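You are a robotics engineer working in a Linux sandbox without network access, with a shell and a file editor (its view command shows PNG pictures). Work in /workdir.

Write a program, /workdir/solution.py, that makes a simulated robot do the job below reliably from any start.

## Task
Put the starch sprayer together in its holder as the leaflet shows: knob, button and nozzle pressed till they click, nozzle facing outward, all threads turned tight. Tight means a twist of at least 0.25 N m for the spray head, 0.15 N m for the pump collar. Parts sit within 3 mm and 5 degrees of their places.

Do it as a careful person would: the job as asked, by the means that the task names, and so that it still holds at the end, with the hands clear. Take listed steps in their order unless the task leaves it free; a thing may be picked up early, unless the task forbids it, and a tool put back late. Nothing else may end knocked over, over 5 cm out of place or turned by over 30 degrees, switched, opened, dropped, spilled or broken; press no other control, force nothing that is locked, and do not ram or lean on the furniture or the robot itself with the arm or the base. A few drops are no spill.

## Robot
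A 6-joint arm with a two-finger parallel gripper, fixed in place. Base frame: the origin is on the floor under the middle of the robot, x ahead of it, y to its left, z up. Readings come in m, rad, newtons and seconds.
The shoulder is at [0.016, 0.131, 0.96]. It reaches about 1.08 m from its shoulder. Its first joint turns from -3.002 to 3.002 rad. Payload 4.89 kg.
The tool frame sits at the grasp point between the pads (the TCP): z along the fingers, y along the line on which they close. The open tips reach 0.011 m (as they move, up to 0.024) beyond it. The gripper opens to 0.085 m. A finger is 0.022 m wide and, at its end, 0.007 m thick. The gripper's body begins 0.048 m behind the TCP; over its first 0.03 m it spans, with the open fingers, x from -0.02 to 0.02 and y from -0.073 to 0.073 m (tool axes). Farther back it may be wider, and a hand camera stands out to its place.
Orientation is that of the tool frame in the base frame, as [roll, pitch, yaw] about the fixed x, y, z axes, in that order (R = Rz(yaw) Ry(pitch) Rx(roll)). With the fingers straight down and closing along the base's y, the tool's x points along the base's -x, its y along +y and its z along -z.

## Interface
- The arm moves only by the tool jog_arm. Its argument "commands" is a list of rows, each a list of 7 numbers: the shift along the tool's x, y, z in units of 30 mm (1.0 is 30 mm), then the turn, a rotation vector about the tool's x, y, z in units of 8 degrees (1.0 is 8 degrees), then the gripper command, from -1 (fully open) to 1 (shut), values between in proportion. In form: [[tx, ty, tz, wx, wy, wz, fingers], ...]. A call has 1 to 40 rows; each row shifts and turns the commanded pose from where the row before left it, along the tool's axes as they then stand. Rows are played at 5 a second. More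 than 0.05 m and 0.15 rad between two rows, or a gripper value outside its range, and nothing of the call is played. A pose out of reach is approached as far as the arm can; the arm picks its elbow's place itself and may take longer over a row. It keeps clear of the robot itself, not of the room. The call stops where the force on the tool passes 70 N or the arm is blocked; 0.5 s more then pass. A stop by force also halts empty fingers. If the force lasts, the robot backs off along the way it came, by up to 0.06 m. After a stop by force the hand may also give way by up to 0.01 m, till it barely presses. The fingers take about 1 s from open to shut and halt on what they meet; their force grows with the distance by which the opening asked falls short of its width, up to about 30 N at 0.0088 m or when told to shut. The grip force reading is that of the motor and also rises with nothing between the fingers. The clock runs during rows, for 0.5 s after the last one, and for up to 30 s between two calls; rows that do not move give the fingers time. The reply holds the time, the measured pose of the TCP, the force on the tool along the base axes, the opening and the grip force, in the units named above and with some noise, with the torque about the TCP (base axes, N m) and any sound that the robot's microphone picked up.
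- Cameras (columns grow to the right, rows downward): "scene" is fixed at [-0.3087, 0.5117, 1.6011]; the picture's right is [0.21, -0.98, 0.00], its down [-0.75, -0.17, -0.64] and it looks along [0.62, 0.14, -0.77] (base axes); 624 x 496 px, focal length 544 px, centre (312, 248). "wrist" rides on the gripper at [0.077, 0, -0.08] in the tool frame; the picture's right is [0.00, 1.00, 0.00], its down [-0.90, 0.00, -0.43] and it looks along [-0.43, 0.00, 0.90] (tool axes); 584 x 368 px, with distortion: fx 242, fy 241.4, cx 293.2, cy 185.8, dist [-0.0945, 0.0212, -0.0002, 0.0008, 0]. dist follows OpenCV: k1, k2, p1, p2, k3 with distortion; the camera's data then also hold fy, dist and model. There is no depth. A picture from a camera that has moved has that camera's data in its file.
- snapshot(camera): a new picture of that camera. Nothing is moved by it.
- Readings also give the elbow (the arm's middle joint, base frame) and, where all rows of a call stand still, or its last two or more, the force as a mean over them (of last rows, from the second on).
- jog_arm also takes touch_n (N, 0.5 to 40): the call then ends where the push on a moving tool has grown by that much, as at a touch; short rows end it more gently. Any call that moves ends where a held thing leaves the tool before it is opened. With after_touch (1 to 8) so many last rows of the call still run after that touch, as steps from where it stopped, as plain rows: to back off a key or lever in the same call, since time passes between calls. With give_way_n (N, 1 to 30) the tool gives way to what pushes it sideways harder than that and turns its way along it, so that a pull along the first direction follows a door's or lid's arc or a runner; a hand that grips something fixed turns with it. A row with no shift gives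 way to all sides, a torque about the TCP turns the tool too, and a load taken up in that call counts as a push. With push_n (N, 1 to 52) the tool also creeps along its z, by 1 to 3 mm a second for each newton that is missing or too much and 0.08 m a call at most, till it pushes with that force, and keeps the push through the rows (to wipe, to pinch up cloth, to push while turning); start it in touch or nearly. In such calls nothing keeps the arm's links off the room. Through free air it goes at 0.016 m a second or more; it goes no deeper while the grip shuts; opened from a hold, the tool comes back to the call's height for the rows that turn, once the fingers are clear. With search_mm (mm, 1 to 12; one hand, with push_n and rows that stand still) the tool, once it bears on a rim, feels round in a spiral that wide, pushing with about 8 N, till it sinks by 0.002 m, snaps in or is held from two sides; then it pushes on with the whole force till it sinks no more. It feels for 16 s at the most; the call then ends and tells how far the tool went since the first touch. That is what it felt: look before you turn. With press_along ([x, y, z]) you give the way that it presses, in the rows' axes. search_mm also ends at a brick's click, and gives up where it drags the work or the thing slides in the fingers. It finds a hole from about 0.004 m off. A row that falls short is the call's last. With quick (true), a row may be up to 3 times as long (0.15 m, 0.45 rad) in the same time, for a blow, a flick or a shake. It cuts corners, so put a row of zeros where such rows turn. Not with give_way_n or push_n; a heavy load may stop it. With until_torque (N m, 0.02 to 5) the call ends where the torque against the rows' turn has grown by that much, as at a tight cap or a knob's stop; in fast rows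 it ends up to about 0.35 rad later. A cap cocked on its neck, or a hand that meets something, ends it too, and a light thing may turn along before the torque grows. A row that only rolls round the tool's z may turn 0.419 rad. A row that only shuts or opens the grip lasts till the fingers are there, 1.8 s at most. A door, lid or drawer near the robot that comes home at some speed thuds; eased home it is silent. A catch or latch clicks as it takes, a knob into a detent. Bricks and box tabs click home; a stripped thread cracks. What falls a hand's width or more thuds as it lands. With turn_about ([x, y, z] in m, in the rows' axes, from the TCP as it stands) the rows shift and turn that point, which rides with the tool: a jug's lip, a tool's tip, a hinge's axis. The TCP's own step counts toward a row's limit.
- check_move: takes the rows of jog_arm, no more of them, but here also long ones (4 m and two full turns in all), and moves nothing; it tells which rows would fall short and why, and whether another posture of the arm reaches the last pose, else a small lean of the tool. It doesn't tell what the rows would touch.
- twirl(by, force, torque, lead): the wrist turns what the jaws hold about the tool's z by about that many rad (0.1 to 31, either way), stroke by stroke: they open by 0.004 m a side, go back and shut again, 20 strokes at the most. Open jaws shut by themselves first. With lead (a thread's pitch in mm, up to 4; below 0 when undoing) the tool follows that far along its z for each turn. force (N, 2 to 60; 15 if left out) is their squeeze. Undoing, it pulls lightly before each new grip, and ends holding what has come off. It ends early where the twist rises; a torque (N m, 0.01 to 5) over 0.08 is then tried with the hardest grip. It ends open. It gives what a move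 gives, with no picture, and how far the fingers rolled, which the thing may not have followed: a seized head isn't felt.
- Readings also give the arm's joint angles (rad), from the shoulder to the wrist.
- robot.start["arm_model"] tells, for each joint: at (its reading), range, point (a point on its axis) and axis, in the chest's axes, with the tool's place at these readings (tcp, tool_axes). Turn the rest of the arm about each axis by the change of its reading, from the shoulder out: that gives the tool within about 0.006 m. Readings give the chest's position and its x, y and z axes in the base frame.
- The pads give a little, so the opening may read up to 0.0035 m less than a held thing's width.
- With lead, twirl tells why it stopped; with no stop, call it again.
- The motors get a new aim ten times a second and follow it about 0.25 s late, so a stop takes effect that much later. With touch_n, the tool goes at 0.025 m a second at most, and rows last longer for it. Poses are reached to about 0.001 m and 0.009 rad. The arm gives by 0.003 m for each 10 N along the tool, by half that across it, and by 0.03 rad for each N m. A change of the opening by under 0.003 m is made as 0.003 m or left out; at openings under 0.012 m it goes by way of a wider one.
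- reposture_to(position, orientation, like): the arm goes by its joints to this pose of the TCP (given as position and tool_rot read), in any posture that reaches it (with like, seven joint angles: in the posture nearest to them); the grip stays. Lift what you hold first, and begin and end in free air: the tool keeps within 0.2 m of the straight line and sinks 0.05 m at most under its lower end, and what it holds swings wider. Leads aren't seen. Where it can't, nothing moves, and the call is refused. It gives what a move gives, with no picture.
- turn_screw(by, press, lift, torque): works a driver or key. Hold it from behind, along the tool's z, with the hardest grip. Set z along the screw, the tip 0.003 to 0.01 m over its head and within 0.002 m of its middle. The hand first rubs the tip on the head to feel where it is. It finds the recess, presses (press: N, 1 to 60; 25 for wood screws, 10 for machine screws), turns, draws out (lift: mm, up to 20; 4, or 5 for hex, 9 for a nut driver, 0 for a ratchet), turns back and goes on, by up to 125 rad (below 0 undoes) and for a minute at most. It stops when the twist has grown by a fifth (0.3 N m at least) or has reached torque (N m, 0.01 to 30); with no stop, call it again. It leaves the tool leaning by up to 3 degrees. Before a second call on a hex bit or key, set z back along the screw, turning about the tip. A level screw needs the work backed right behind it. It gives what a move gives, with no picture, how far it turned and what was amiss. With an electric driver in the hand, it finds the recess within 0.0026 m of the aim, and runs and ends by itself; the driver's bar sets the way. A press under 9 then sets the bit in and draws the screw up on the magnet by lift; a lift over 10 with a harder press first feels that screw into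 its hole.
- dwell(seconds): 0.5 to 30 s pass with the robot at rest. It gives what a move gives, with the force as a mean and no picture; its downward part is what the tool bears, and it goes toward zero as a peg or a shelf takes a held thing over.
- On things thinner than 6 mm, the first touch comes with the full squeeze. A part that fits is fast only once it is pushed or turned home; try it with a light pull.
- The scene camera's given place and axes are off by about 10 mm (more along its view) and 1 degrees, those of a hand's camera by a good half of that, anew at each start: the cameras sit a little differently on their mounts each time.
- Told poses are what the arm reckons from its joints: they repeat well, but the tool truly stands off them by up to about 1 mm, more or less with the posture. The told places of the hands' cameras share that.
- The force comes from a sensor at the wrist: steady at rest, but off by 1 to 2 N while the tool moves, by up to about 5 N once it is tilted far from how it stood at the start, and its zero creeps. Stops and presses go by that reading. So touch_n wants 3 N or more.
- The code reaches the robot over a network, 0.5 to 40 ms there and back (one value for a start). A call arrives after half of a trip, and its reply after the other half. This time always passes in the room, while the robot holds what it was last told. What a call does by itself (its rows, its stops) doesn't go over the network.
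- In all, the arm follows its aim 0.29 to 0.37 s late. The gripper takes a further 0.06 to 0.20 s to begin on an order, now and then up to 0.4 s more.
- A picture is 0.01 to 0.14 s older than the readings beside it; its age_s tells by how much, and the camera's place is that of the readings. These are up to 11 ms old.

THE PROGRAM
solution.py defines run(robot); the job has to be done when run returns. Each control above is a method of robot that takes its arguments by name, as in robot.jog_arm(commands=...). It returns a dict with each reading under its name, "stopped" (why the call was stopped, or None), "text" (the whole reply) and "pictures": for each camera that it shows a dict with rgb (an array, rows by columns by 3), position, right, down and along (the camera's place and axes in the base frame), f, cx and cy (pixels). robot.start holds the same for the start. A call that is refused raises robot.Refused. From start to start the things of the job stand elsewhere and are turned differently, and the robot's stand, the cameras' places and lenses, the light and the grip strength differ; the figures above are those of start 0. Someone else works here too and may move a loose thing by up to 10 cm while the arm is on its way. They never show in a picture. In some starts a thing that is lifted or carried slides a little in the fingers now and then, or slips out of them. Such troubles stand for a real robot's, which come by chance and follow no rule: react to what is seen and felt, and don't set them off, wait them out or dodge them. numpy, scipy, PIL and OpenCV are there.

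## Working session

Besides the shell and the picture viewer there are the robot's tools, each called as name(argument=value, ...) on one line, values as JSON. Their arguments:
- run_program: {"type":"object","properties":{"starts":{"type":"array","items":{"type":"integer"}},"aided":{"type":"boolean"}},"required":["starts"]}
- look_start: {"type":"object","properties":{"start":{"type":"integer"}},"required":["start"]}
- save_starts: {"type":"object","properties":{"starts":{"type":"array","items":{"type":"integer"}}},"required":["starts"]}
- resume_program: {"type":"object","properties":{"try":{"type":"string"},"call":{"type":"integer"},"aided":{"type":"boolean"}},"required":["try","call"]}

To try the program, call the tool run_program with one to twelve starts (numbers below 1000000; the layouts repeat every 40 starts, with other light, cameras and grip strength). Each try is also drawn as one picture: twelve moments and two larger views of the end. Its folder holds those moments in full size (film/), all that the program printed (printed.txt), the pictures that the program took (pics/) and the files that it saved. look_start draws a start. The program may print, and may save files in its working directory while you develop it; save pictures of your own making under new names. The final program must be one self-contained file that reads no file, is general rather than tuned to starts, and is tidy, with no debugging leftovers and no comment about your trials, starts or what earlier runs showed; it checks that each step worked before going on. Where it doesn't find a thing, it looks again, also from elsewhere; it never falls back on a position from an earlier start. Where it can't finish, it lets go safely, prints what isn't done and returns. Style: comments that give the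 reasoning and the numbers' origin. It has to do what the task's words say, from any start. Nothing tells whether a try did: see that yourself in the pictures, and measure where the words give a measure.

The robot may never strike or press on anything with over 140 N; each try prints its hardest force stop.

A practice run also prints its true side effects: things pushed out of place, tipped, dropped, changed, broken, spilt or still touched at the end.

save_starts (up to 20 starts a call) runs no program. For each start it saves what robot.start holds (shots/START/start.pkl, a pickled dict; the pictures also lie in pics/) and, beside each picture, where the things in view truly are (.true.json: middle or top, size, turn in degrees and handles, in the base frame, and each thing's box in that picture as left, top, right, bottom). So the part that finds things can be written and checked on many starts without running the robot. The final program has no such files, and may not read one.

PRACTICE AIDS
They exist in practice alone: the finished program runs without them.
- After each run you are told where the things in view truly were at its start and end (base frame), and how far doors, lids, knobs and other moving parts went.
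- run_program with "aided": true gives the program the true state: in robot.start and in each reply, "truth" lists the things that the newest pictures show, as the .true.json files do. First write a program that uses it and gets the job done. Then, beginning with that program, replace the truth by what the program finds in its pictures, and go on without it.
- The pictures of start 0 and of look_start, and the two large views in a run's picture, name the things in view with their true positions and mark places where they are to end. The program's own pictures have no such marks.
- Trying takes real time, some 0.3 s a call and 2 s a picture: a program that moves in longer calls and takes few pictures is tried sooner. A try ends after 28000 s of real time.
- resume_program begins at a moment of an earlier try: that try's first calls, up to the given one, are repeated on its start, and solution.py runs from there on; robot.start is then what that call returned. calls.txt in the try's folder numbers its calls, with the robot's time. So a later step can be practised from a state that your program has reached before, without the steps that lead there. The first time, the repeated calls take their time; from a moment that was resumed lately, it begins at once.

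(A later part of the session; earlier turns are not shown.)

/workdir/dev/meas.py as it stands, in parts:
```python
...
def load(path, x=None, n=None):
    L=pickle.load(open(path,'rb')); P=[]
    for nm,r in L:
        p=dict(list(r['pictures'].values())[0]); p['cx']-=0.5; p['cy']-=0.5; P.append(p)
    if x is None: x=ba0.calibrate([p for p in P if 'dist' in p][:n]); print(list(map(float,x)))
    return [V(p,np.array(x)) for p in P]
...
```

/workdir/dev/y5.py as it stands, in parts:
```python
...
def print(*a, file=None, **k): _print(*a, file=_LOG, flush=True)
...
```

```bash
cd /workdir && cat src/30_arm.py && cat dev/spy.py dev/y1.py dev/y5.py tmp/s1.py
```

```text
# ---------------------------------------------------------------- the arm

# Link lengths and joint ranges as robot.start["arm_model"] gives them, without its idle third joint.
SHOULDER = np.array([60.0, 0.0, 960.0])
UPPER, FORE, SIDE, WRIST_SIDE, WRIST, REACH = 425, 392, 134, 127, 100, 242
RANGES = np.array([[-2.967, 2.967], [-1.658, 1.955], [0.035, 2.862], [-1.152, 4.765], [0, np.pi], [-3.054, 3.054]])
# From the robot's description.
STIFFNESS = 2.0  # N for each mm that a press is ordered beyond the touch: the arm gives 0.3 mm a newton, the joints 0.2
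WIDEST = 85.0  # the jaws' full opening
SQUEEZE = 9.0  # asked this much under a thing's width, the jaws give their full force
LENS_AT = np.array([77.0, 0.0, -80.0])  # the hand camera in the tool frame
ROW_SHIFT, ROW_TURN, MOST_ROWS = 30.0, 8 * DEG, 40  # jog_arm's units, and the rows that one call takes
FAST_SHIFT, FAST_TURN = 40.0, 0.13  # a row's length in free air, safely under the 50 mm and 0.15 rad allowed
OUT_OF_REACH = -99.0  # stands for the clearance of a pose that the arm can't take


def solve_joints(T):
    """Joint angles for tool poses in the base frame, in the posture that the arm starts in (elbow up, wrist
    outward). Also tells which poses are well within reach, and gives balls that cover the arm's links."""
    x, z = T[..., :3, 0], T[..., :3, 2]
    hub = T[..., :3, 3] - REACH * z
    out = hub - SHOULDER
    across = SIDE / np.hypot(out[..., 0], out[..., 1])
    base = np.arctan2(out[..., 1], out[..., 0]) - np.arcsin(across.clip(max=1))
    ahead = np.stack([np.cos(base), np.sin(base), base * 0], -1)
    left = np.cross(UP, ahead)
    neck = unit(np.cross(z, left))
    knuckle = hub - WRIST * neck
    wrist = knuckle - WRIST_SIDE * left
    far, high = dot(wrist - SHOULDER, ahead), wrist[..., 2] - SHOULDER[2]
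    bend = np.arccos(np.clip((far ** 2 + high ** 2 - UPPER ** 2 - FORE ** 2) / (2 * UPPER * FORE), -1, 1))
    lift = np.arctan2(far, high) - np.arctan2(FORE * np.sin(bend), UPPER + FORE * np.cos(bend))
    pitch = np.arctan2(-neck[..., 2], dot(neck, ahead))
    joints = np.stack([base, lift, bend, lift + bend - pitch, np.arccos(np.clip(dot(z, left), -1, 1)),
                       np.arctan2(dot(np.cross(x, neck), z), -dot(neck, x))], -1)
    spare = np.array([0.1, 0.1, 0.3, 0.1, 0.35, 0.03])  # more where a straight elbow or wrist would lock the arm
    off_axis = across < 0.7  # a wrist near the first joint's axis would swing that joint about
    fine = off_axis & np.all((joints > RANGES[:, 0] + spare) & (joints < RANGES[:, 1] - spare), -1)
    elbow = SHOULDER + UPPER * (np.sin(lift)[..., None] * ahead + np.cos(lift)[..., None] * UP)
    # The balls' radii are those of the housings, as the scene camera shows them; the wrist's meets the bench at 68 mm.
    balls = [(wrist - 5 * left, 72), (wrist + 45 * left, 70), (elbow + 0.8 * (wrist - elbow), 55),
             (knuckle - 20 * neck, 58), (hub, 52), (hub - 25 * z, 50), (hub + 50 * z, 46),
             (elbow, 72), (elbow + SIDE * left, 72)]
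    balls += [(elbow + share * (wrist - elbow), 55) for share in (0.2, 0.4, 0.6)]
    centres, radii = np.stack([b for b, _ in balls], -2), np.array([r for _, r in balls], float)
    # The robot keeps clear of itself as it moves, but not as it opens its jaws. With the fifth joint beyond 2 rad,
    # the open hand can get at the wrist and the forearm.
    folded, (hand, sizes) = fine & (joints[..., 4] > 2), hand_balls(WIDEST)
    apart = length(carry(T[folded], hand)[:, :, None] - centres[folded][:, None, :3]) - sizes[:, None] - radii[:3]
    fine = np.array(fine)
    fine[folded] = apart.min((1, 2)) > 12
    return joints, fine, centres, radii


def tool_turn(joints):
    """The tool's orientation in the base frame at these joint angles."""
    base, lift, bend, wrist, swing, roll = np.moveaxis(joints, -1, 0)
    return (about("z", base) @ about("y", lift + bend - wrist) @ about("x", np.pi / 2 - swing)
            @ about("y", np.pi) @ about("z", roll))


def tip_reach(opening):
    """How far the fingertips stand beyond the TCP. They swing on 57.5 mm links, from the stated 11 mm to 24 mm."""
    return -33 + np.sqrt(57.5 ** 2 - (opening / 2 - 5.5) ** 2)


def hand_balls(opening):
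    """Balls (centres in the tool frame, radii) that cover the gripper at this opening, with its camera and the block
    on its other side, as the scene camera shows them."""
    pad, tip = opening / 2, tip_reach(opening)
    finger = [(x, pad + y, tip, 0) for x in (-11, 0, 11) for y in (0, 7)]
    finger += [(x, pad + 3.7, tip - z, 3.8) for x in (-7.5, 0, 7.5) for z in (3.8, 10, 17, 25, 33)]
    links = [((pad + 10, tip - 33), (pad + 25.5, tip - 51), (-7.5, 7.5), 6.5, 4),
             ((pad + 25.5, tip - 51), (60, -80), (-6.5, 6.5), 8, 4),
             ((pad + 7.5, tip - 44.5), (13, -77.5), (-14, 0, 14), 6, 4)]
    for start, end, sides, radius, count in links:
        finger += [(x, y, z, radius) for x in sides for y, z in np.linspace(start, end, count)]
    body = [(0, y, -76, 22) for y in (-24, 0, 24)] + [(0, y, z, 39) for y in (-7, 7) for z in (-108, -135)]
    camera = [(81, 0, -92, 25), (66, 0, -112, 15), (52, 0, -128, 15)]
    block = [(x, y, z, 7) for x in (-48, -36) for y in (-12, 0, 12) for z in (-88, -102, -116)] + [(-40, 0, -138, 10)]
    balls = np.vstack([finger, np.multiply(finger, (1, -1, 1, 1)), body, camera, block])
    return balls[:, :3], balls[:, 3]


class Arm:
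    """The robot's controls in millimetres and in the bench frame."""

    def __init__(self, robot):
        self.robot = robot
        self.bench = np.eye(4)  # the bench frame's pose in the base frame, once it is found
        self.fingers = -1.0  # the gripper command that every row repeats
        self.clicks = 0  # how many have been heard
        self.knocks = 0  # how often it has run into something that is not in the model
        self.note(robot.start)

    def note(self, reply):
        """Keeps the readings of a reply."""
        self.told = pose(1000 * np.array(reply["position"]), Rotation.from_euler("xyz", reply["tool_rot"]).as_rotvec())
        self.opening = 1000 * reply["opening"]
        self.force = np.array(reply.get("mean force", reply["wrist_force"])) @ self.bench[:3, :3]
        self.stopped = reply["stopped"] or ""
        self.clicks += "snap" in str(reply.get("heard"))

    @property
    def tool(self):
        return inverse(self.bench) @ self.told

    def joints(self, T):
        return solve_joints(self.bench @ T)[0]

    def gap(self, T, opening, things, load=()):
        """Clearance of arm, hand and held points (tool frame) at each tool pose."""
        _, fine, links, link_radii = solve_joints(self.bench @ T)
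        centres, radii = hand_balls(opening)
        low = centres[:, 2] > -30  # the fingers come near most things, the rest seldom
        gaps = [clearance(carry(inverse(self.bench), links[fine]), link_radii, things)]
        gaps += [clearance(carry(T[fine], centres[some]), radii[some], things) for some in (low, ~low)]
        if len(load):
            gaps.append(clearance(carry(T[fine], load), 0, things))
        least = np.full(fine.shape, OUT_OF_REACH)
        least[fine] = np.min(gaps, 0)
        return least

    def between(self, a, b, step, turn):
        """Poses on the straight line from a to b. The tool turns as the joints would, which takes the wrist
        the way round that its range allows."""
        start, end = self.joints(a), self.joints(b)
        turns = tool_turn(np.linspace(start, end, 11))
        count = int(max(length((b - a)[:3, 3]) / step, 10 * angle_between(turns[1:], turns[:-1]).max() / turn)) + 1
        poses = inverse(self.bench) @ tool_turn(np.linspace(start, end, count + 1))
        poses[:, :3, 3] = np.linspace(a[:3, 3], b[:3, 3], count + 1)
        return poses[1:]

    def play(self, poses, **options):
        """Takes the tool through these poses, one row each. True if nothing stopped it."""
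        steps = inverse(np.concatenate([self.tool[None], poses[:-1]])) @ poses
        turns = Rotation.from_matrix(steps[:, :3, :3]).as_rotvec()
        rows = np.column_stack([steps[:, :3, 3] / ROW_SHIFT, turns / ROW_TURN, np.full(len(steps), self.fingers)])
        for first in range(0, len(rows), MOST_ROWS):
            self.note(self.robot.jog_arm(commands=rows[first:first + MOST_ROWS].tolist(), **options))
            if "blocked" in self.stopped or "limit" in self.stopped:  # whatever the move was for, it ends here
                self.knocks += 1
                raise Trouble(f"the arm stopped: {self.stopped}")
            if self.stopped:
                return False
        return True

    def line(self, goal, step, **options):
        return self.play(self.between(self.tool, goal, step, FAST_TURN), **options)

    def shift(self, by, step=FAST_SHIFT, rest=0, **options):
        """Moves without turning; `rest` rows at the end give a steady force reading."""
        count = int(np.ceil(length(np.asarray(by, float)) / step - 1e-6))
        share = np.append(np.arange(1, count + 1) / max(count, 1), np.ones(rest))
        return self.play(pose(np.outer(share, by)) @ self.tool, **options)

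    def jaws(self, opening):
        self.fingers = float(np.clip(1 - 2 * opening / WIDEST, -1, 1))
        self.note(self.robot.jog_arm(commands=[[0.0] * 6 + [self.fingers]]))

    def feel(self, radius):
        """Bears down lightly and feels round in a spiral till what is held sinks in."""
        self.shift((0, 0, 0), rest=3, push_n=5, search_mm=radius, press_along=(-self.tool[2, :3]).tolist())

    def wriggle(self, axis):
        """Bears down lightly and twists 15 degrees either way about the upright through the point `axis`."""
        turns = about("z", 15 * DEG * np.sin(np.linspace(-0.4, 2 * np.pi, 15).clip(min=0)))
        self.play(pose(axis) @ turns @ pose(-axis) @ self.tool, push_n=6, press_along=(-self.tool[2, :3]).tolist())

    def twirl(self, **options):
        self.note(self.robot.twirl(**options))
        self.fingers = float(np.clip(1 - 2 * self.opening / WIDEST, -1, 1))


# ======================= development harness (not part of the final program)
import pickle as _pk, time as _tm
class _Cut(BaseException): pass
class Spy:
    def __init__(s, robot):
        s._r = robot; s.start = robot.start; s.Refused = robot.Refused; s.last = robot.start; s.n = 0; s.log = []; s.tag = ''; s.calls = []
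        s.keep(robot.start, 'start')
    def keep(s, r, tag):
        for cam, p in r.get('pictures', {}).items():
            s.log.append(dict(n=s.n, cam=cam, tag=tag, pic={k: v for k, v in p.items() if k != 'rgb'}, truth=r.get('truth'),
                              position=s.last['position'], tool_rot=s.last['tool_rot'], opening=s.last['opening']))
    def save(s):
        _pk.dump(s.log, open('log.pkl', 'wb')); _pk.dump(s.calls, open('calls.pkl', 'wb'))
    def __getattr__(s, name):
        f = getattr(s._r, name)
        def call(**kw):
            if s.n > 1900: raise _Cut
            r = f(**kw); s.n += 1
            if 'position' in r: s.last = r
            s.calls.append((s.n, name, s.tag, {k: (v if k != 'commands' else len(v)) for k, v in kw.items()}, {k: v for k, v in r.items() if k not in ('pictures', 'text')}))
            s.keep(r, s.tag)
            return r
        return call
def true_things(r): return {t['name']: t for t in r.get('truth') or []}
def true_bench(r):
    pl = true_things(r)['pump plunger']; T = pose(np.array(pl['centre']) * 1000, (0, 0, pl['yaw'] * DEG)) @ pose((150, -120, 0)); T[2, 3] = 740
    return T
def true_places(r, bench):
    out = {}
    for part in PARTS:
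        t = true_things(r).get(part.name)
        if t and t['tilt'] < 3:
            T = inverse(bench) @ pose(np.array(t['centre']) * 1000, (0, 0, t['yaw'] * DEG))
            out[part] = T @ pose((dict([(HEAD, 5.5), (NOZZLE, -4.5)]).get(part, 0), 0, -part.middle[2]))
    return out
_LOG = open('dev.txt', 'w')
def _v(T): return ' '.join('%.1f' % x for x in np.r_[T[:3, 3], Rotation.from_matrix(T[:3, :3]).as_rotvec() / DEG])
def dlog(job, *a): print('[%d %.0fs cpu%.0f]' % (job.robot.n, job.robot.last.get('time_s', 0), _tm.process_time()), *a, file=_LOG, flush=True)
def _truth(job, part):
    for e in job.robot.log[::-1][:3]:
        t = {t['name']: t for t in e['truth'] or []}.get(part if isinstance(part, str) else part.name)
        if t and 'tilt' in t:
            c = carry(inverse(job.arm.bench), 1000 * np.array([t['centre']]))[0]
            return c, t
    return None, None
def _vs(job, part, T):
    c, t = _truth(job, part)
    if c is None: return ''
    mid = part.middle + (dict([(HEAD, -5.5), (NOZZLE, 4.5)]).get(part, 0) - part.middle[0], 0, 0)
    return '| minus truth %s tilt %.0f/%s yaw %.0f/%.0f' % ((carry(T, mid[None])[0] - c).round(1), lean(T) / DEG, t['tilt'], heading(T) / DEG, wrap(t['yaw'] * DEG - heading(job.arm.bench)) / DEG)
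def _wrap(cls, name, before=None, after=None):
    f = getattr(cls, name)
    def g(self, *a, **k):
        old = self.robot.tag; self.robot.tag = name + ' ' + ' '.join(getattr(getattr(x, 'part', x), 'name', '') for x in a[:1]) if name not in ('push',) else old
        if before: before(self, *a)
        try: r = f(self, *a, **k)
        except Trouble as t: dlog(self, name, 'TROUBLE', t); raise
        except Exception as t:
            import traceback; traceback.print_exc(file=_LOG); _LOG.flush(); print('CRASH in', name, repr(t)); raise
        finally: self.robot.tag = old
        if after: after(self, r, *a)
        return r
    setattr(cls, name, g)
_wrap(Cell, 'find_the_bench', None, lambda j, r: dlog(j, 'bench', _v(j.arm.bench)))
_wrap(Cell, 'calibrate', None, lambda j, r: dlog(j, 'calibrated', _v(j.arm.bench), 'mount', _v(j.mount), 'leaflet', _v(j.places[LEAFLET]), 'gain', j.gain.round(2)))
_wrap(Cell, 'take_stock', None, lambda j, r, *a: dlog(j, 'stock', len(j.views), *['%s:%s' % (p.name.split()[1], ('%.0f,%.0f,%.0f/%.0f' % (*j.places[p][:3, 3], lean(j.places[p]) / DEG)) if p in j.places else 'LOST') for p in j.loose() if p in j.unsure or p not in j.places or not j.done and j.robot.n < 45]))
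_wrap(Cell, 'track_bottle', None, lambda j, r, *a: dlog(j, '  bottle', _v(j.places[BOTTLE]), 'true', np.round(_truth(j, 'starch bottle')[0] if _truth(j, 'starch bottle')[1] else 0, 1), *(['head', _v(j.places[HEAD])] if HEAD in j.done else [])))
_wrap(Cell, 'inspect', None, lambda j, r, p: dlog(j, 'inspect', p.name, _v(j.places[p]), 'q %.2f' % j.quality(p, j.places[p], j.views[-2:]), _vs(j, p, j.places[p])))
_wrap(Job, 'pick', lambda j, p, g, *a: dlog(j, 'pick', p.name, 'tilt %.0f cost %.1f open %.0f w %.0f' % (lean(j.places[p] @ g.tool @ DOWN) / DEG, g.cost, g.opening, g.width)), lambda j, r, p, g, *a: dlog(j, '  held', '%.1f' % j.width))
def _b(j): j._g = j.grip
_wrap(Job, 'check_grip', _b, lambda j, r: dlog(j, '  grip change', (carry(j.grip, j.held.middle[None]) - carry(j._g, j.held.middle[None]))[0].round(1), (Rotation.from_matrix((j.grip @ inverse(j._g))[:3, :3]).as_rotvec() / DEG).round(1), _vs(j, j.held, j.arm.tool @ j.grip)))
_wrap(Job, 'approach', None, lambda j, r, g, s, *a: dlog(j, '  approach', r, (j.arm.tool[:3, 3] - g[:3, 3]).round(1), 'F', j.arm.force.round(1), *(['part', (j.arm.tool @ j.grip)[:3, 3].round(1)] if j.held else [])))
_wrap(Job, 'push', None, lambda j, r, *a: dlog(j, '  push %.0f' % r, j.arm.clicks, 'F', j.arm.force.round(1), *(['part', (j.arm.tool @ j.grip)[:3, 3].round(1)] if j.held else [])))
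_wrap(Job, 'lower', None, lambda j, r, *a: dlog(j, '  lower', r, 'part', (j.arm.tool @ j.grip)[:3, 3].round(1)))
_fe = Arm.feel
def _feel(s, r):
    z = s.tool[:3, 3]; t = s.robot.last['time_s']; _fe(s, r); print('   feel %d %.0fs' % (r, s.robot.last['time_s'] - t), (s.tool[:3, 3] - z).round(1), s.stopped[17:70], file=_LOG, flush=True)
Arm.feel = _feel
for _n in ('aim_nozzle', 'insert', 'screw', 'press', 'restage', 'put_down', 'recover', 'draw_out', 'make_room', 'finish'): _wrap(Job, _n, lambda j, *a, _n=_n: dlog(j, _n), None)
_tw = Arm.twirl
def _twirl(s, **k):
    _tw(s, **k); print('   twirl', s.stopped, s.robot.last.get('fingers rolled'), s.robot.last.get('strokes'), s.robot.last.get('heard'), np.round(s.robot.last['wrist_torque'], 2), file=_LOG, flush=True)
Arm.twirl = _twirl
_look = Cell.look
def _look2(s):
    v = _look(s); s.robot.log[-1].update(camera=v.camera, tool=v.tool, gain=s.gain, places={getattr(k, 'name', n): T for n, (k, T) in enumerate(s.places.items())}, held=s.held and s.held.name, grip=s.grip); return v
Cell.look = _look2
_run = run
def run(robot):
    robot = Spy(robot)
    try: _run(robot)
    except _Cut: print('CUT at 1900 calls')
    except Exception as e:
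        import traceback; traceback.print_exc(file=_LOG); _LOG.flush(); print('CRASH', repr(e))
    finally: robot.save(); print('cpu %.0f s, %d calls, %d pictures' % (_tm.process_time(), robot.n, len(robot.log)))
_ow = Cell.open_wide
def _open_wide(s):
    n = s.robot.n; _ow(s)
    if s.robot.n > n + 1: dlog(s, 'open_wide went home')
Cell.open_wide = _open_wide

# ======================= drops the small parts into the gap beside the holder, again and again
_rng = np.random.default_rng()
_print = print
def print(*a, file=None, **k): _print(*a, file=_LOG, flush=True)
class _Next(BaseException): pass
_left = {KNOB: 2, BUTTON: 2, NOZZLE: 3}
_ins = Job.insert
def _insert(j, step):
    part = step.part
    if _left.get(part, 0) > 0 and j.held:
        _left[part] -= 1
        x, y = _rng.uniform(-100, -72), _rng.uniform(-30, 30)
        b, t, s = grid(np.arange(0, 360, 30) * DEG, np.arange(0, 41, 10) * DEG, np.arange(0, 360, 30) * DEG)
        turns = about('z', b) @ about('y', t) @ about('z', s) @ DOWN
        mid = carry(j.grip, part.middle[None])[0]
        for z in range(30, 220, 10):
            tools = pose((x, y, z)) @ turns @ pose(-mid)
            g = np.min([j.arm.gap(p, w, j.things(), carry(j.grip, part.skin)) for p, w in ((tools, j.width + 8), (raised(tools, 30), j.width + 8), (raised(tools, 70), j.width + 8))], 0)
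            ok = [k for k in np.argsort(t - g / 100) if g[k] > 5][:3]
            if any(j.visit(tools[k]) for k in ok): break
        dlog(j, '#### DROP', part.name, np.round([x, y, z]))
        j.arm.jaws(j.width + 8); j.held = None; j.lose(part); j.views = []
        j.arm.shift(30 * UP, step=10); j.arm.note(j.robot.dwell(seconds=3))
        raise _Next
    _ins(j, step)
Job.insert = _insert
_fp = Job.fit_part
def _fit(j, step):
    while True:
        try: return _fp(j, step)
        except _Next: pass
Job.fit_part = _fit
_run2 = run
def run(robot):
    _run2(robot); _print('left', list(_left.values()))
"""s1.py RUN: one line per injected drop"""
import sys,re
t=open(f'runs/{sys.argv[1]}/dev.txt').read().split('#### DROP')[1:]
for k,seg in enumerate(t):
    L=seg.splitlines(); name=L[0].split()[1]; out=[]
    for l in L[1:]:
        m=re.search(r'\[(\d+) .*inspect \w+ '+name+r' (\S+) (\S+) .*tilt (\d+)/',l)
        if m: out.append('(%d,%d/%s)'%(float(m[2]),float(m[3]),m[4]))
        elif 'drawing' in l: out.append('D')
        elif 'moving the' in l: out.append('M'+(l.split()[3][0] if name not in l else ''))
        elif ' held ' in l: out.append('h')
        elif l.startswith('the ') or l.startswith('as it') or l.startswith('no '):
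            out.append({'jaws':'!jaws','fingers':'!met','hand':'!X' if 'get at' in l else '!touch','arm':'!arm'}.get(l.split()[1], '!gone' if 'not where' in l else '!under' if 'under the' in l else 'OK' if 'is fitted' in l else '!slip' if 'left the' in l else '!'+l[:22]))
            if out[-1]=='OK': break
    s=' '.join(out); s=re.sub(r'(\([^)]*\) !X )\1+',r'\1* ',s)
    print(k,name,re.search(r'\[(\d+) ',L[1]+L[2]+L[3])[1],s[:int(sys.argv[2]) if len(sys.argv)>2 else 400])
```

```bash
cd /workdir && cat > tmp/yaw1.py <<'E'
import glob,pickle,numpy as np,re
out=[]
for d in sorted(glob.glob('runs/0[2-5]*')):
    try: L=pickle.load(open(d+'/log.pkl','rb')); C=pickle.load(open(d+'/calls.pkl','rb'))
    except Exception as e: continue
    tw=[c for c in C if c[1]=='twirl' and c[3].get('lead')==4]
    if not tw: continue
    n=tw[-1][0]
    ys=[]
    for e in L:
        if e['n']>n and e['truth']:
            t={t['name']:t for t in e['truth']}
            if 'spray head' in t and 'starch bottle' in t:
                ys.append(((t['spray head']['yaw']-t['starch bottle']['yaw']+180)%360-180, (t['starch bottle']['yaw']+22.5)%45-22.5))
    if ys: out.append((d[5:],tw[-1][3]['torque'],ys[0][0],ys[-1][0],ys[-1][1],tw[-1][4].get('stopped'),tw[-1][4]['wrist_torque']))
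for o in out: print(*o)
a=np.array([o[3] for o in out if o[1]==0.4]); print(len(a),a.mean(),a.std(),np.unique(a,return_counts=True))
E
python tmp/yaw1.py | cut -c1-150 | tail -90
```

```text
028_start255 0.4 0.0 0.0 1.0 the twist at the wrist rose to the torque asked for [0.05, 0.07, -0.02]
030_start283 0.4 2.0 -1.0 0.0 the twist at the wrist rose to the torque asked for [0.02, -0.04, -0.02]
030_start294 0.4 1.0 1.0 1.0 the twist at the wrist rose to the torque asked for [-0.03, 0.06, 0.0]
030_start296 0.4 1.0 1.0 2.0 the twist at the wrist rose to the torque asked for [0.04, -0.04, 0.0]
030_start301 0.4 0.0 0.0 1.0 the twist at the wrist rose to the torque asked for [0.01, 0.01, 0.01]
030_start307 0.4 -1.0 -2.0 1.0 the twist at the wrist rose to the torque asked for [-0.08, 0.07, 0.02]
030_start312 0.4 0.0 0.0 0.0 the twist at the wrist rose to the torque asked for [-0.02, -0.06, -0.02]
030_start319 0.4 -1.0 0.0 0.0 the twist at the wrist rose to the torque asked for [-0.06, 0.03, -0.01]
030_start324 0.4 1.0 1.0 1.0 the twist at the wrist rose to the torque asked for [0.0, -0.13, 0.01]
033_start330 0.4 -4.0 -35.0 6.0 the twist at the wrist rose to the torque asked for [-0.04, 0.06, 0.0]
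033_start337 0.4 0.0 -37.0 0.0 the twist at the wrist rose to the torque asked for [0.03, -0.02, 0.03]
033_start345 0.4 -1.0 -107.0 -20.0 the twist at the wrist rose to the torque asked for [0.1, 0.03, 0.01]
034_start330 0.4 -2.0 -1.0 0.0 the twist at the wrist rose to the torque asked for [0.01, 0.1, 0.01]
034_start337 0.4 -1.0 1.0 -1.0 the twist at the wrist rose to the torque asked for [0.06, 0.13, 0.0]
034_start345 0.4 -1.0 0.0 0.0 the twist at the wrist rose to the torque asked for [0.07, 0.01, 0.01]
040_start501 0.4 -1.0 -1.0 0.0 the twist at the wrist rose to the torque asked for [-0.03, -0.08, 0.0]
040_start507 0.4 -1.0 0.0 1.0 the twist at the wrist rose to the torque asked for [-0.05, 0.02, -0.02]
040_start513 0.4 -4.0 -2.0 0.0 the twist at the wrist rose to the torque asked for [-0.07, 0.1, 0.0]
040_start515 0.4 0.0 -1.0 0.0 the twist at the wrist rose to the torque asked for [-0.04, 0.02, 0.02]
040_start526 0.4 -2.0 -1.0 1.0 the twist at the wrist rose to the torque asked for [-0.01, 0.0, 0.0]
040_start532 0.4 -1.0 -1.0 1.0 the twist at the wrist rose to the torque asked for [-0.01, -0.03, -0.01]
040_start538 0.4 1.0 0.0 0.0 the twist at the wrist rose to the torque asked for [-0.05, 0.04, 0.0]
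040_start544 0.4 1.0 1.0 0.0 the twist at the wrist rose to the torque asked for [0.12, -0.13, 0.01]
040_start550 0.4 0.0 -1.0 1.0 the twist at the wrist rose to the torque asked for [0.01, -0.02, -0.02]
040_start557 0.4 0.0 -1.0 -1.0 the twist at the wrist rose to the torque asked for [-0.16, 0.04, 0.0]
040_start563 0.4 -4.0 -4.0 0.0 the twist at the wrist rose to the torque asked for [0.07, 0.07, 0.01]
041_start579 0.4 1.0 2.0 0.0 the twist at the wrist rose to the torque asked for [-0.06, 0.02, -0.01]
041_start602 0.4 1.0 0.0 0.0 the twist at the wrist rose to the torque asked for [-0.09, -0.01, 0.03]
041_start606 0.4 1.0 1.0 0.0 the twist at the wrist rose to the torque asked for [0.0, 0.03, 0.02]
041_start609 0.4 2.0 1.0 1.0 the twist at the wrist rose to the torque asked for [0.1, -0.02, -0.01]
041_start611 0.4 0.0 -2.0 0.0 the twist at the wrist rose to the torque asked for [0.1, -0.02, 0.01]
041_start617 0.4 0.0 0.0 1.0 the twist at the wrist rose to the torque asked for [-0.07, 0.0, 0.0]
041_start621 0.4 -1.0 0.0 1.0 the twist at the wrist rose to the torque asked for [0.03, 0.02, 0.01]
041_start625 0.4 2.0 2.0 0.0 the twist at the wrist rose to the torque asked for [-0.12, -0.03, 0.02]
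041_start628 0.4 -2.0 -1.0 1.0 the twist at the wrist rose to the torque asked for [-0.09, 0.04, -0.01]
041_start634 0.4 1.0 0.0 1.0 the twist at the wrist rose to the torque asked for [0.05, -0.07, 0.0]
041_start636 0.4 0.0 0.0 -1.0 the twist at the wrist rose to the torque asked for [-0.04, -0.01, 0.0]
041_start640 0.4 3.0 0.0 0.0 the twist at the wrist rose to the torque asked for [-0.03, -0.02, 0.0]
044_start732 0.4 -1.0 -2.0 1.0 the twist at the wrist rose to the torque asked for [-0.11, 0.0, 0.01]
044_start735 0.4 -2.0 1.0 0.0 the twist at the wrist rose to the torque asked for [-0.09, -0.01, -0.01]
045_start720 0.4 3.0 1.0 -1.0 the twist at the wrist rose to the torque asked for [0.02, -0.1, -0.02]
045_start726 0.4 -1.0 0.0 0.0 the twist at the wrist rose to the torque asked for [0.01, -0.04, -0.01]
045_start729 0.4 1.0 0.0 0.0 the twist at the wrist rose to the torque asked for [-0.08, 0.03, 0.01]
045_start735 0.4 -2.0 -1.0 0.0 the twist at the wrist rose to the torque asked for [0.06, 0.0, -0.02]
045_start738 0.4 -1.0 1.0 0.0 the twist at the wrist rose to the torque asked for [0.07, -0.03, 0.01]
046_start720 0.4 1.0 0.0 0.0 the twist at the wrist rose to the torque asked for [-0.08, 0.04, -0.02]
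046_start726 0.4 -4.0 -3.0 0.0 the twist at the wrist rose to the torque asked for [0.02, -0.06, -0.01]
046_start729 0.4 1.0 1.0 -2.0 the twist at the wrist rose to the torque asked for [-0.13, 0.07, 0.01]
046_start733 0.4 0.0 0.0 0.0 the twist at the wrist rose to the torque asked for [0.01, -0.01, 0.0]
046_start738 0.4 1.0 -1.0 0.0 the twist at the wrist rose to the torque asked for [0.06, 0.03, 0.01]
047_start641 0.4 0.0 0.0 2.0 the twist at the wrist rose to the torque asked for [-0.19, -0.07, -0.01]
047_start646 0.4 0.0 1.0 1.0 the twist at the wrist rose to the torque asked for [-0.11, 0.0, 0.01]
047_start653 0.4 -1.0 0.0 0.0 the twist at the wrist rose to the torque asked for [-0.01, 0.02, 0.02]
047_start729 0.4 1.0 1.0 0.0 the twist at the wrist rose to the torque asked for [-0.09, 0.01, 0.04]
047_start735 0.4 -1.0 -1.0 1.0 the twist at the wrist rose to the torque asked for [0.02, -0.04, -0.02]
047_start738 0.4 1.0 0.0 -2.0 the twist at the wrist rose to the torque asked for [0.04, -0.08, 0.01]
048_start641 0.4 1.0 3.0 -12.0 the twist at the wrist rose to the torque asked for [-0.07, -0.05, 0.0]
048_start644 0.4 1.0 2.0 -1.0 the twist at the wrist rose to the torque asked for [0.0, 0.0, 0.01]
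048_start650 0.4 -1.0 -1.0 0.0 the twist at the wrist rose to the torque asked for [-0.03, 0.04, 0.0]
048_start657 0.4 1.0 1.0 1.0 the twist at the wrist rose to the torque asked for [-0.05, 0.01, -0.01]
048_start729 0.4 1.0 1.0 0.0 the twist at the wrist rose to the torque asked for [-0.09, 0.02, 0.0]
048_start738 0.4 1.0 0.0 0.0 the twist at the wrist rose to the torque asked for [0.05, 0.01, 0.01]
052_start773 0.4 0.0 1.0 0.0 the twist at the wrist rose to the torque asked for [0.0, -0.03, 0.01]
052_start775 0.4 1.0 1.0 1.0 the twist at the wrist rose to the torque asked for [0.05, -0.06, 0.0]
053_start422 0.4 -1.0 0.0 0.0 the twist at the wrist rose to the torque asked for [-0.05, 0.08, 0.01]
053_start579 0.4 -1.0 -1.0 2.0 the twist at the wrist rose to the torque asked for [-0.06, -0.03, -0.01]
053_start773 0.4 1.0 0.0 2.0 the twist at the wrist rose to the torque asked for [-0.01, -0.02, -0.02]
053_start775 0.4 0.0 -1.0 0.0 the twist at the wrist rose to the torque asked for [-0.03, -0.14, 0.01]
054_start422 0.4 -1.0 0.0 0.0 the twist at the wrist rose to the torque asked for [-0.06, 0.16, 0.01]
054_start579 0.4 -1.0 -1.0 0.0 the twist at the wrist rose to the torque asked for [-0.06, 0.0, -0.01]
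054_start773 0.4 0.0 1.0 -5.0 the twist at the wrist rose to the torque asked for [0.02, -0.01, 0.0]
054_start775 0.4 0.0 0.0 0.0 the twist at the wrist rose to the torque asked for [0.02, -0.04, 0.0]
055_start422 0.4 -1.0 0.0 1.0 the twist at the wrist rose to the torque asked for [-0.06, 0.07, 0.0]
055_start579 0.4 -1.0 -1.0 0.0 the twist at the wrist rose to the torque asked for [-0.08, -0.01, -0.02]
055_start773 0.4 0.0 0.0 2.0 the twist at the wrist rose to the torque asked for [-0.01, 0.0, -0.03]
055_start775 0.4 0.0 -1.0 1.0 the twist at the wrist rose to the torque asked for [-0.07, -0.15, 0.0]
056_start780 0.4 -5.0 -5.0 1.0 the twist at the wrist rose to the torque asked for [0.05, 0.21, -0.01]
056_start781 0.4 1.0 -1.0 1.0 the twist at the wrist rose to the torque asked for [-0.02, 0.0, 0.0]
056_start782 0.4 1.0 -1.0 2.0 the twist at the wrist rose to the torque asked for [-0.03, -0.06, 0.01]
056_start783 0.4 -1.0 0.0 0.0 the twist at the wrist rose to the torque asked for [0.01, 0.04, 0.0]
056_start784 0.4 1.0 0.0 0.0 the twist at the wrist rose to the torque asked for [0.01, -0.02, -0.02]
056_start785 0.4 0.0 1.0 1.0 the twist at the wrist rose to the torque asked for [-0.09, -0.05, 0.02]
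056_start786 0.4 0.0 1.0 1.0 the twist at the wrist rose to the torque asked for [-0.01, 0.0, -0.01]
056_start787 0.4 2.0 2.0 1.0 the twist at the wrist rose to the torque asked for [-0.01, 0.09, 0.01]
056_start788 0.4 1.0 -1.0 1.0 the twist at the wrist rose to the torque asked for [-0.03, -0.03, -0.02]
056_start789 0.4 0.0 1.0 1.0 the twist at the wrist rose to the torque asked for [0.01, -0.03, 0.01]
056_start803 0.4 0.0 0.0 0.0 the twist at the wrist rose to the torque asked for [-0.02, -0.06, -0.01]
056_start816 0.4 1.0 2.0 -1.0 the twist at the wrist rose to the torque asked for [0.01, 0.12, -0.01]
121 -1.6694214876033058 10.739891214611395 (array([-107.,  -37.,  -35.,   -5.,   -4.,   -3.,   -2.,   -1.,    0.,
          1.,    2.,    3.,    4.]), array([ 1,  1,  1,  1,  3,  3,  9, 29, 37, 25,  9,  1,  1]))
```

```bash
cd /workdir && cat > tmp/yaw2.py <<'E'
import glob,pickle,numpy as np,re
out=[]
for d in sorted(glob.glob('runs/0[2-5]*')):
    try: L=pickle.load(open(d+'/log.pkl','rb')); C=pickle.load(open(d+'/calls.pkl','rb'))
    except Exception as e: continue
    tw=[c for c in C if c[1]=='twirl' and c[3].get('lead')==4]
    if not tw or tw[-1][3]['torque']!=0.4: continue
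    n=tw[-1][0]
    ys=[];y0=None
    for e in L:
        if e['truth']:
            t={t['name']:t for t in e['truth']}
            if 'spray head' in t and 'starch bottle' in t:
                y=(t['spray head']['yaw']-t['starch bottle']['yaw']+180)%360-180
                if e['n']>n: ys.append(y)
                else: y0=y
    r=tw[-1][4]; pre=[c for c in C if c[0]==n-1][0][4]
    if ys: out.append((ys[0],d[5:],y0,r.get('fingers rolled'),r.get('strokes'),round(r['time_s']-pre['time_s'],1),len(tw),round(pre['joint angles'][-1],2) if 'joint angles' in pre else list(pre),round(r['joint angles'][-1],2)))
for o in sorted(out): print(*o)
print(r)
E
python tmp/yaw2.py | cut -c1-900
```

```text
-5.0 056_start780 8.0 12.915 8 69.8 1 -0.01 -0.55
-4.0 033_start330 9.0 12.898 7 62.2 1 0.02 -0.58
-4.0 040_start513 11.0 12.828 7 64.5 1 -0.04 -0.64
-4.0 040_start563 9.0 12.915 7 63.7 1 -0.03 -0.4
-4.0 046_start726 11.0 12.828 7 65.8 1 0.01 -0.64
-3.0 020_start46 10.0 12.863 7 63.6 1 0.01 -0.62
-3.0 025_start235 12.0 12.462 7 61.9 1 -0.0 0.38
-2.0 023_start208 10.0 12.933 7 64.3 1 -0.02 -0.41
-2.0 023_start210 9.0 12.933 7 63.5 1 0.03 -0.51
-2.0 023_start225 10.0 12.881 7 62.2 1 0.0 -0.58
-2.0 024_start235 12.0 12.444 7 61.2 1 -0.0 0.37
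-2.0 025_start237 10.0 12.828 7 65.7 1 0.02 -0.53
-2.0 025_start46 11.0 12.863 7 64.9 1 0.0 -0.6
-2.0 028_start242 11.0 12.863 7 63.9 1 0.09 -0.56
-2.0 034_start330 -47.0 11.118 6 52.1 2 0.02 1.5
-2.0 040_start526 12.0 12.863 7 63.5 1 -0.0 -0.65
-2.0 041_start628 9.0 12.915 7 64.2 1 -0.05 -0.44
-2.0 044_start735 11.0 12.898 7 63.5 1 0.02 -0.43
-2.0 045_start735 12.0 12.898 7 62.3 1 0.02 -0.46
-1.0 020_start49 10.0 13.125 7 65.0 1 0.08 -0.15
-1.0 023_start213 10.0 12.95 8 72.0 1 0.04 -0.55
-1.0 023_start216 10.0 13.404 8 71.7 1 0.07 0.42
-1.0 023_start226 13.0 12.846 7 64.6 1 -0.06 -0.54
-1.0 025_start210 11.0 13.195 7 65.8 1 0.02 -0.17
-1.0 025_start228 11.0 12.828 7 63.4 1 -0.06 -0.5
-1.0 025_start41 12.0 12.846 7 65.2 1 0.02 -0.61
-1.0 027_start243 12.0 12.846 7 65.4 1 -0.03 -0.44
-1.0 027_start274 11.0 12.846 7 63.9 1 0.09 -0.55
-1.0 030_start307 10.0 12.881 7 63.0 1 -0.02 -0.41
-1.0 030_start319 12.0 12.863 7 62.3 1 0.02 -0.62
-1.0 033_start345 11.0 12.933 7 62.3 1 0.0 -0.57
-1.0 034_start337 178.0 9.39 6 50.1 2 -0.03 0.15
-1.0 034_start345 73.0 7.47 5 39.8 2 -0.0 0.46
-1.0 040_start501 12.0 12.863 7 64.3 1 0.06 -0.4
-1.0 040_start507 14.0 12.846 8 72.9 1 -0.03 -0.46
-1.0 040_start532 11.0 12.915 7 61.7 1 -0.06 -0.52
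-1.0 041_start621 11.0 13.16 7 66.0 1 0.07 0.0
-1.0 044_start732 12.0 12.863 7 63.8 1 -0.07 -0.5
-1.0 045_start726 12.0 12.811 7 64.3 1 0.0 -0.61
-1.0 045_start738 10.0 13.073 7 62.9 1 0.04 -0.37
-1.0 047_start653 12.0 12.863 7 63.3 1 0.04 -0.61
-1.0 047_start735 12.0 12.881 7 62.6 1 0.02 -0.42
-1.0 048_start650 11.0 12.898 7 64.5 1 0.03 -0.58
-1.0 053_start422 12.0 12.846 7 65.0 1 -0.0 -0.42
-1.0 053_start579 12.0 12.462 7 61.5 1 0.03 0.39
-1.0 054_start422 13.0 12.933 7 65.0 1 0.0 -0.42
-1.0 054_start579 12.0 12.881 7 62.9 1 0.02 -0.56
-1.0 055_start422 12.0 12.846 7 64.1 1 -0.01 -0.51
-1.0 055_start579 12.0 12.444 7 61.8 1 0.02 0.38
-1.0 056_start783 11.0 12.881 7 62.5 1 -0.03 -0.58
0.0 020_start42 13.0 12.846 7 63.9 1 0.08 -0.57
0.0 023_start205 10.0 13.247 7 63.3 1 0.0 -0.05
0.0 023_start214 10.0 13.038 7 65.8 1 -0.0 -0.08
0.0 025_start238 11.0 13.177 7 65.6 1 -0.04 -0.27
0.0 027_start244 11.0 12.95 7 64.3 1 0.05 -0.38
0.0 027_start248 12.0 12.968 7 62.4 1 -0.02 -0.46
0.0 027_start256 12.0 13.334 8 72.5 1 0.06 -0.13
0.0 027_start266 11.0 12.811 7 65.0 1 -0.06 -0.48
0.0 028_start252 12.0 12.898 7 62.3 1 -0.06 -0.49
0.0 028_start255 12.0 12.881 7 65.3 1 0.02 -0.38
0.0 030_start301 11.0 13.212 7 65.8 1 0.06 0.03
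0.0 030_start312 12.0 12.846 7 64.4 1 -0.01 -0.61
0.0 033_start337 12.0 12.881 7 63.3 1 -0.02 -0.45
0.0 040_start515 11.0 12.968 7 62.4 1 0.0 -0.56
0.0 040_start550 11.0 12.881 7 64.7 1 -0.03 -0.41
0.0 040_start557 12.0 12.846 7 64.6 1 0.02 -0.6
0.0 041_start611 12.0 12.828 7 63.9 1 -0.06 -0.49
0.0 041_start617 12.0 12.898 7 62.1 1 -0.03 -0.5
0.0 041_start636 11.0 12.863 7 63.8 1 0.02 -0.63
0.0 046_start733 12.0 12.985 7 63.3 1 0.03 -0.55
0.0 047_start641 12.0 13.265 8 74.9 1 0.03 -0.17
0.0 047_start646 11.0 12.846 8 73.3 1 0.0 0.15
0.0 052_start773 12.0 12.898 7 64.2 1 0.04 -0.56
0.0 053_start775 11.0 12.846 7 65.2 1 0.01 -0.4
0.0 054_start773 12.0 12.828 7 64.3 1 0.04 -0.56
0.0 054_start775 12.0 12.846 7 64.9 1 0.01 -0.4
0.0 055_start773 12.0 12.898 7 64.2 1 0.04 -0.56
0.0 055_start775 12.0 12.846 7 63.5 1 0.02 -0.42
0.0 056_start785 11.0 12.95 8 71.7 1 -0.0 -0.09
0.0 056_start786 12.0 12.863 7 63.2 1 -0.05 -0.48
0.0 056_start789 11.0 12.881 8 70.8 1 -0.01 -0.6
0.0 056_start803 12.0 12.898 7 64.7 1 -0.03 -0.43
1.0 027_start238 12.0 13.195 7 65.6 1 -0.04 -0.26
1.0 028_start247 14.0 12.863 7 62.9 1 -0.01 -0.64
1.0 028_start249 12.0 13.195 7 64.7 1 0.08 -0.14
1.0 030_start294 13.0 13.683 8 72.6 1 -0.0 0.48
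1.0 030_start296 12.0 13.195 7 65.1 1 0.07 -0.16
1.0 030_start324 12.0 13.09 7 63.9 1 0.05 -0.43
1.0 040_start538 12.0 12.584 7 62.6 1 0.04 0.66
1.0 040_start544 13.0 12.968 8 73.3 1 -0.05 -0.46
1.0 041_start579 11.0 12.898 7 62.0 1 0.03 -0.58
1.0 041_start602 11.0 13.003 8 71.4 1 0.09 -0.52
1.0 041_start606 12.0 13.23 8 72.9 1 -0.0 -0.22
1.0 041_start634 12.0 13.055 7 63.6 1 -0.09 -0.49
1.0 045_start729 12.0 13.23 8 71.7 1 0.08 -0.13
1.0 046_start720 13.0 13.02 7 61.0 1 0.0 -0.44
1.0 046_start729 11.0 12.968 7 63.5 1 0.08 0.01
1.0 046_start738 12.0 13.073 7 62.6 1 0.04 -0.44
1.0 047_start729 12.0 12.95 7 61.5 1 0.09 -0.5
1.0 047_start738 12.0 12.968 7 63.9 1 0.05 -0.43
1.0 048_start641 8.0 12.898 8 74.2 1 0.02 -0.07
1.0 048_start644 12.0 12.881 8 72.9 1 0.05 -0.2
1.0 048_start657 12.0 13.212 7 66.4 1 -0.02 -0.07
1.0 048_start729 12.0 13.23 7 65.0 1 0.09 -0.13
1.0 048_start738 12.0 12.968 7 63.1 1 0.04 -0.44
1.0 052_start775 13.0 12.846 7 65.3 1 0.01 -0.42
1.0 053_start773 12.0 12.915 7 64.3 1 0.04 -0.56
1.0 056_start781 12.0 13.23 7 63.9 1 0.06 0.02
1.0 056_start782 12.0 13.195 7 65.0 1 -0.01 -0.05
1.0 056_start784 12.0 13.247 7 63.6 1 -0.04 -0.14
1.0 056_start788 11.0 13.16 7 65.7 1 -0.06 -0.13
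1.0 056_start816 11.0 13.177 7 65.9 1 0.07 -0.16
2.0 024_start227 13.0 12.933 7 62.9 1 -0.02 -0.48
2.0 025_start214 11.0 13.177 7 65.2 1 0.0 -0.07
2.0 028_start251 12.0 13.23 7 63.9 1 -0.07 -0.14
2.0 030_start283 11.0 13.212 7 64.4 1 -0.03 -0.09
2.0 041_start609 15.0 13.177 7 64.1 1 0.09 -0.15
2.0 041_start625 13.0 13.247 8 71.8 1 -0.01 -0.24
2.0 056_start787 12.0 13.282 7 63.3 1 -0.02 -0.12
3.0 041_start640 12.0 13.23 7 62.7 1 0.0 -0.11
3.0 045_start720 12.0 13.265 7 61.7 1 0.01 -0.11
{'stopped': 'the twist at the wrist rose to the torque asked for', 'time_s': 437.7, 'position': [0.7101, 0.3645, 0.8991], 'tool_rot': [-3.14, -0.011, -2.65], 'wrist_force': [0.8, 0.1, -0.2], 'mean force': [0.64, 0.04, -0.15], 'wrist_torque': [0.01, 0.12, -0.01], 'opening': 0.0459, 'grip_force': 0.0, 'joint angles': [0.332, 0.693, 0.0, 1.257, 1.941, 1.574, -0.162], 'elbow': [0.314, 0.095, 1.2869], 'chest position': [-0.0, -0.0, 0.9598], 'chest axes': [[1.0, 0.0, 0.0], [0.0, 1.0, 0.0], [0.0, 0.0, 1.0]], 'fingers rolled': 13.177, 'strokes': 7, 'truth': [{'name': 'dip tube', 'centre': [0.711, 0.364, 0.803], 'size': [0.04, 0.04, 0.103], 'yaw': -74.0, 'tilt': 0, 'foot_top_z': [0.752, 0.854]}, {'name': 'sealing ring', 'centre': [0.71, 0.364, 0.857], 'size': [0.04, 0.04, 0.006], 'yaw': -11.0, 'tilt': 0, 'foot_top_z': [0.854, 0.86]}, {'name': 'pump barrel', 'centre': [0.65, 0.614, 0.785], 'size':
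```

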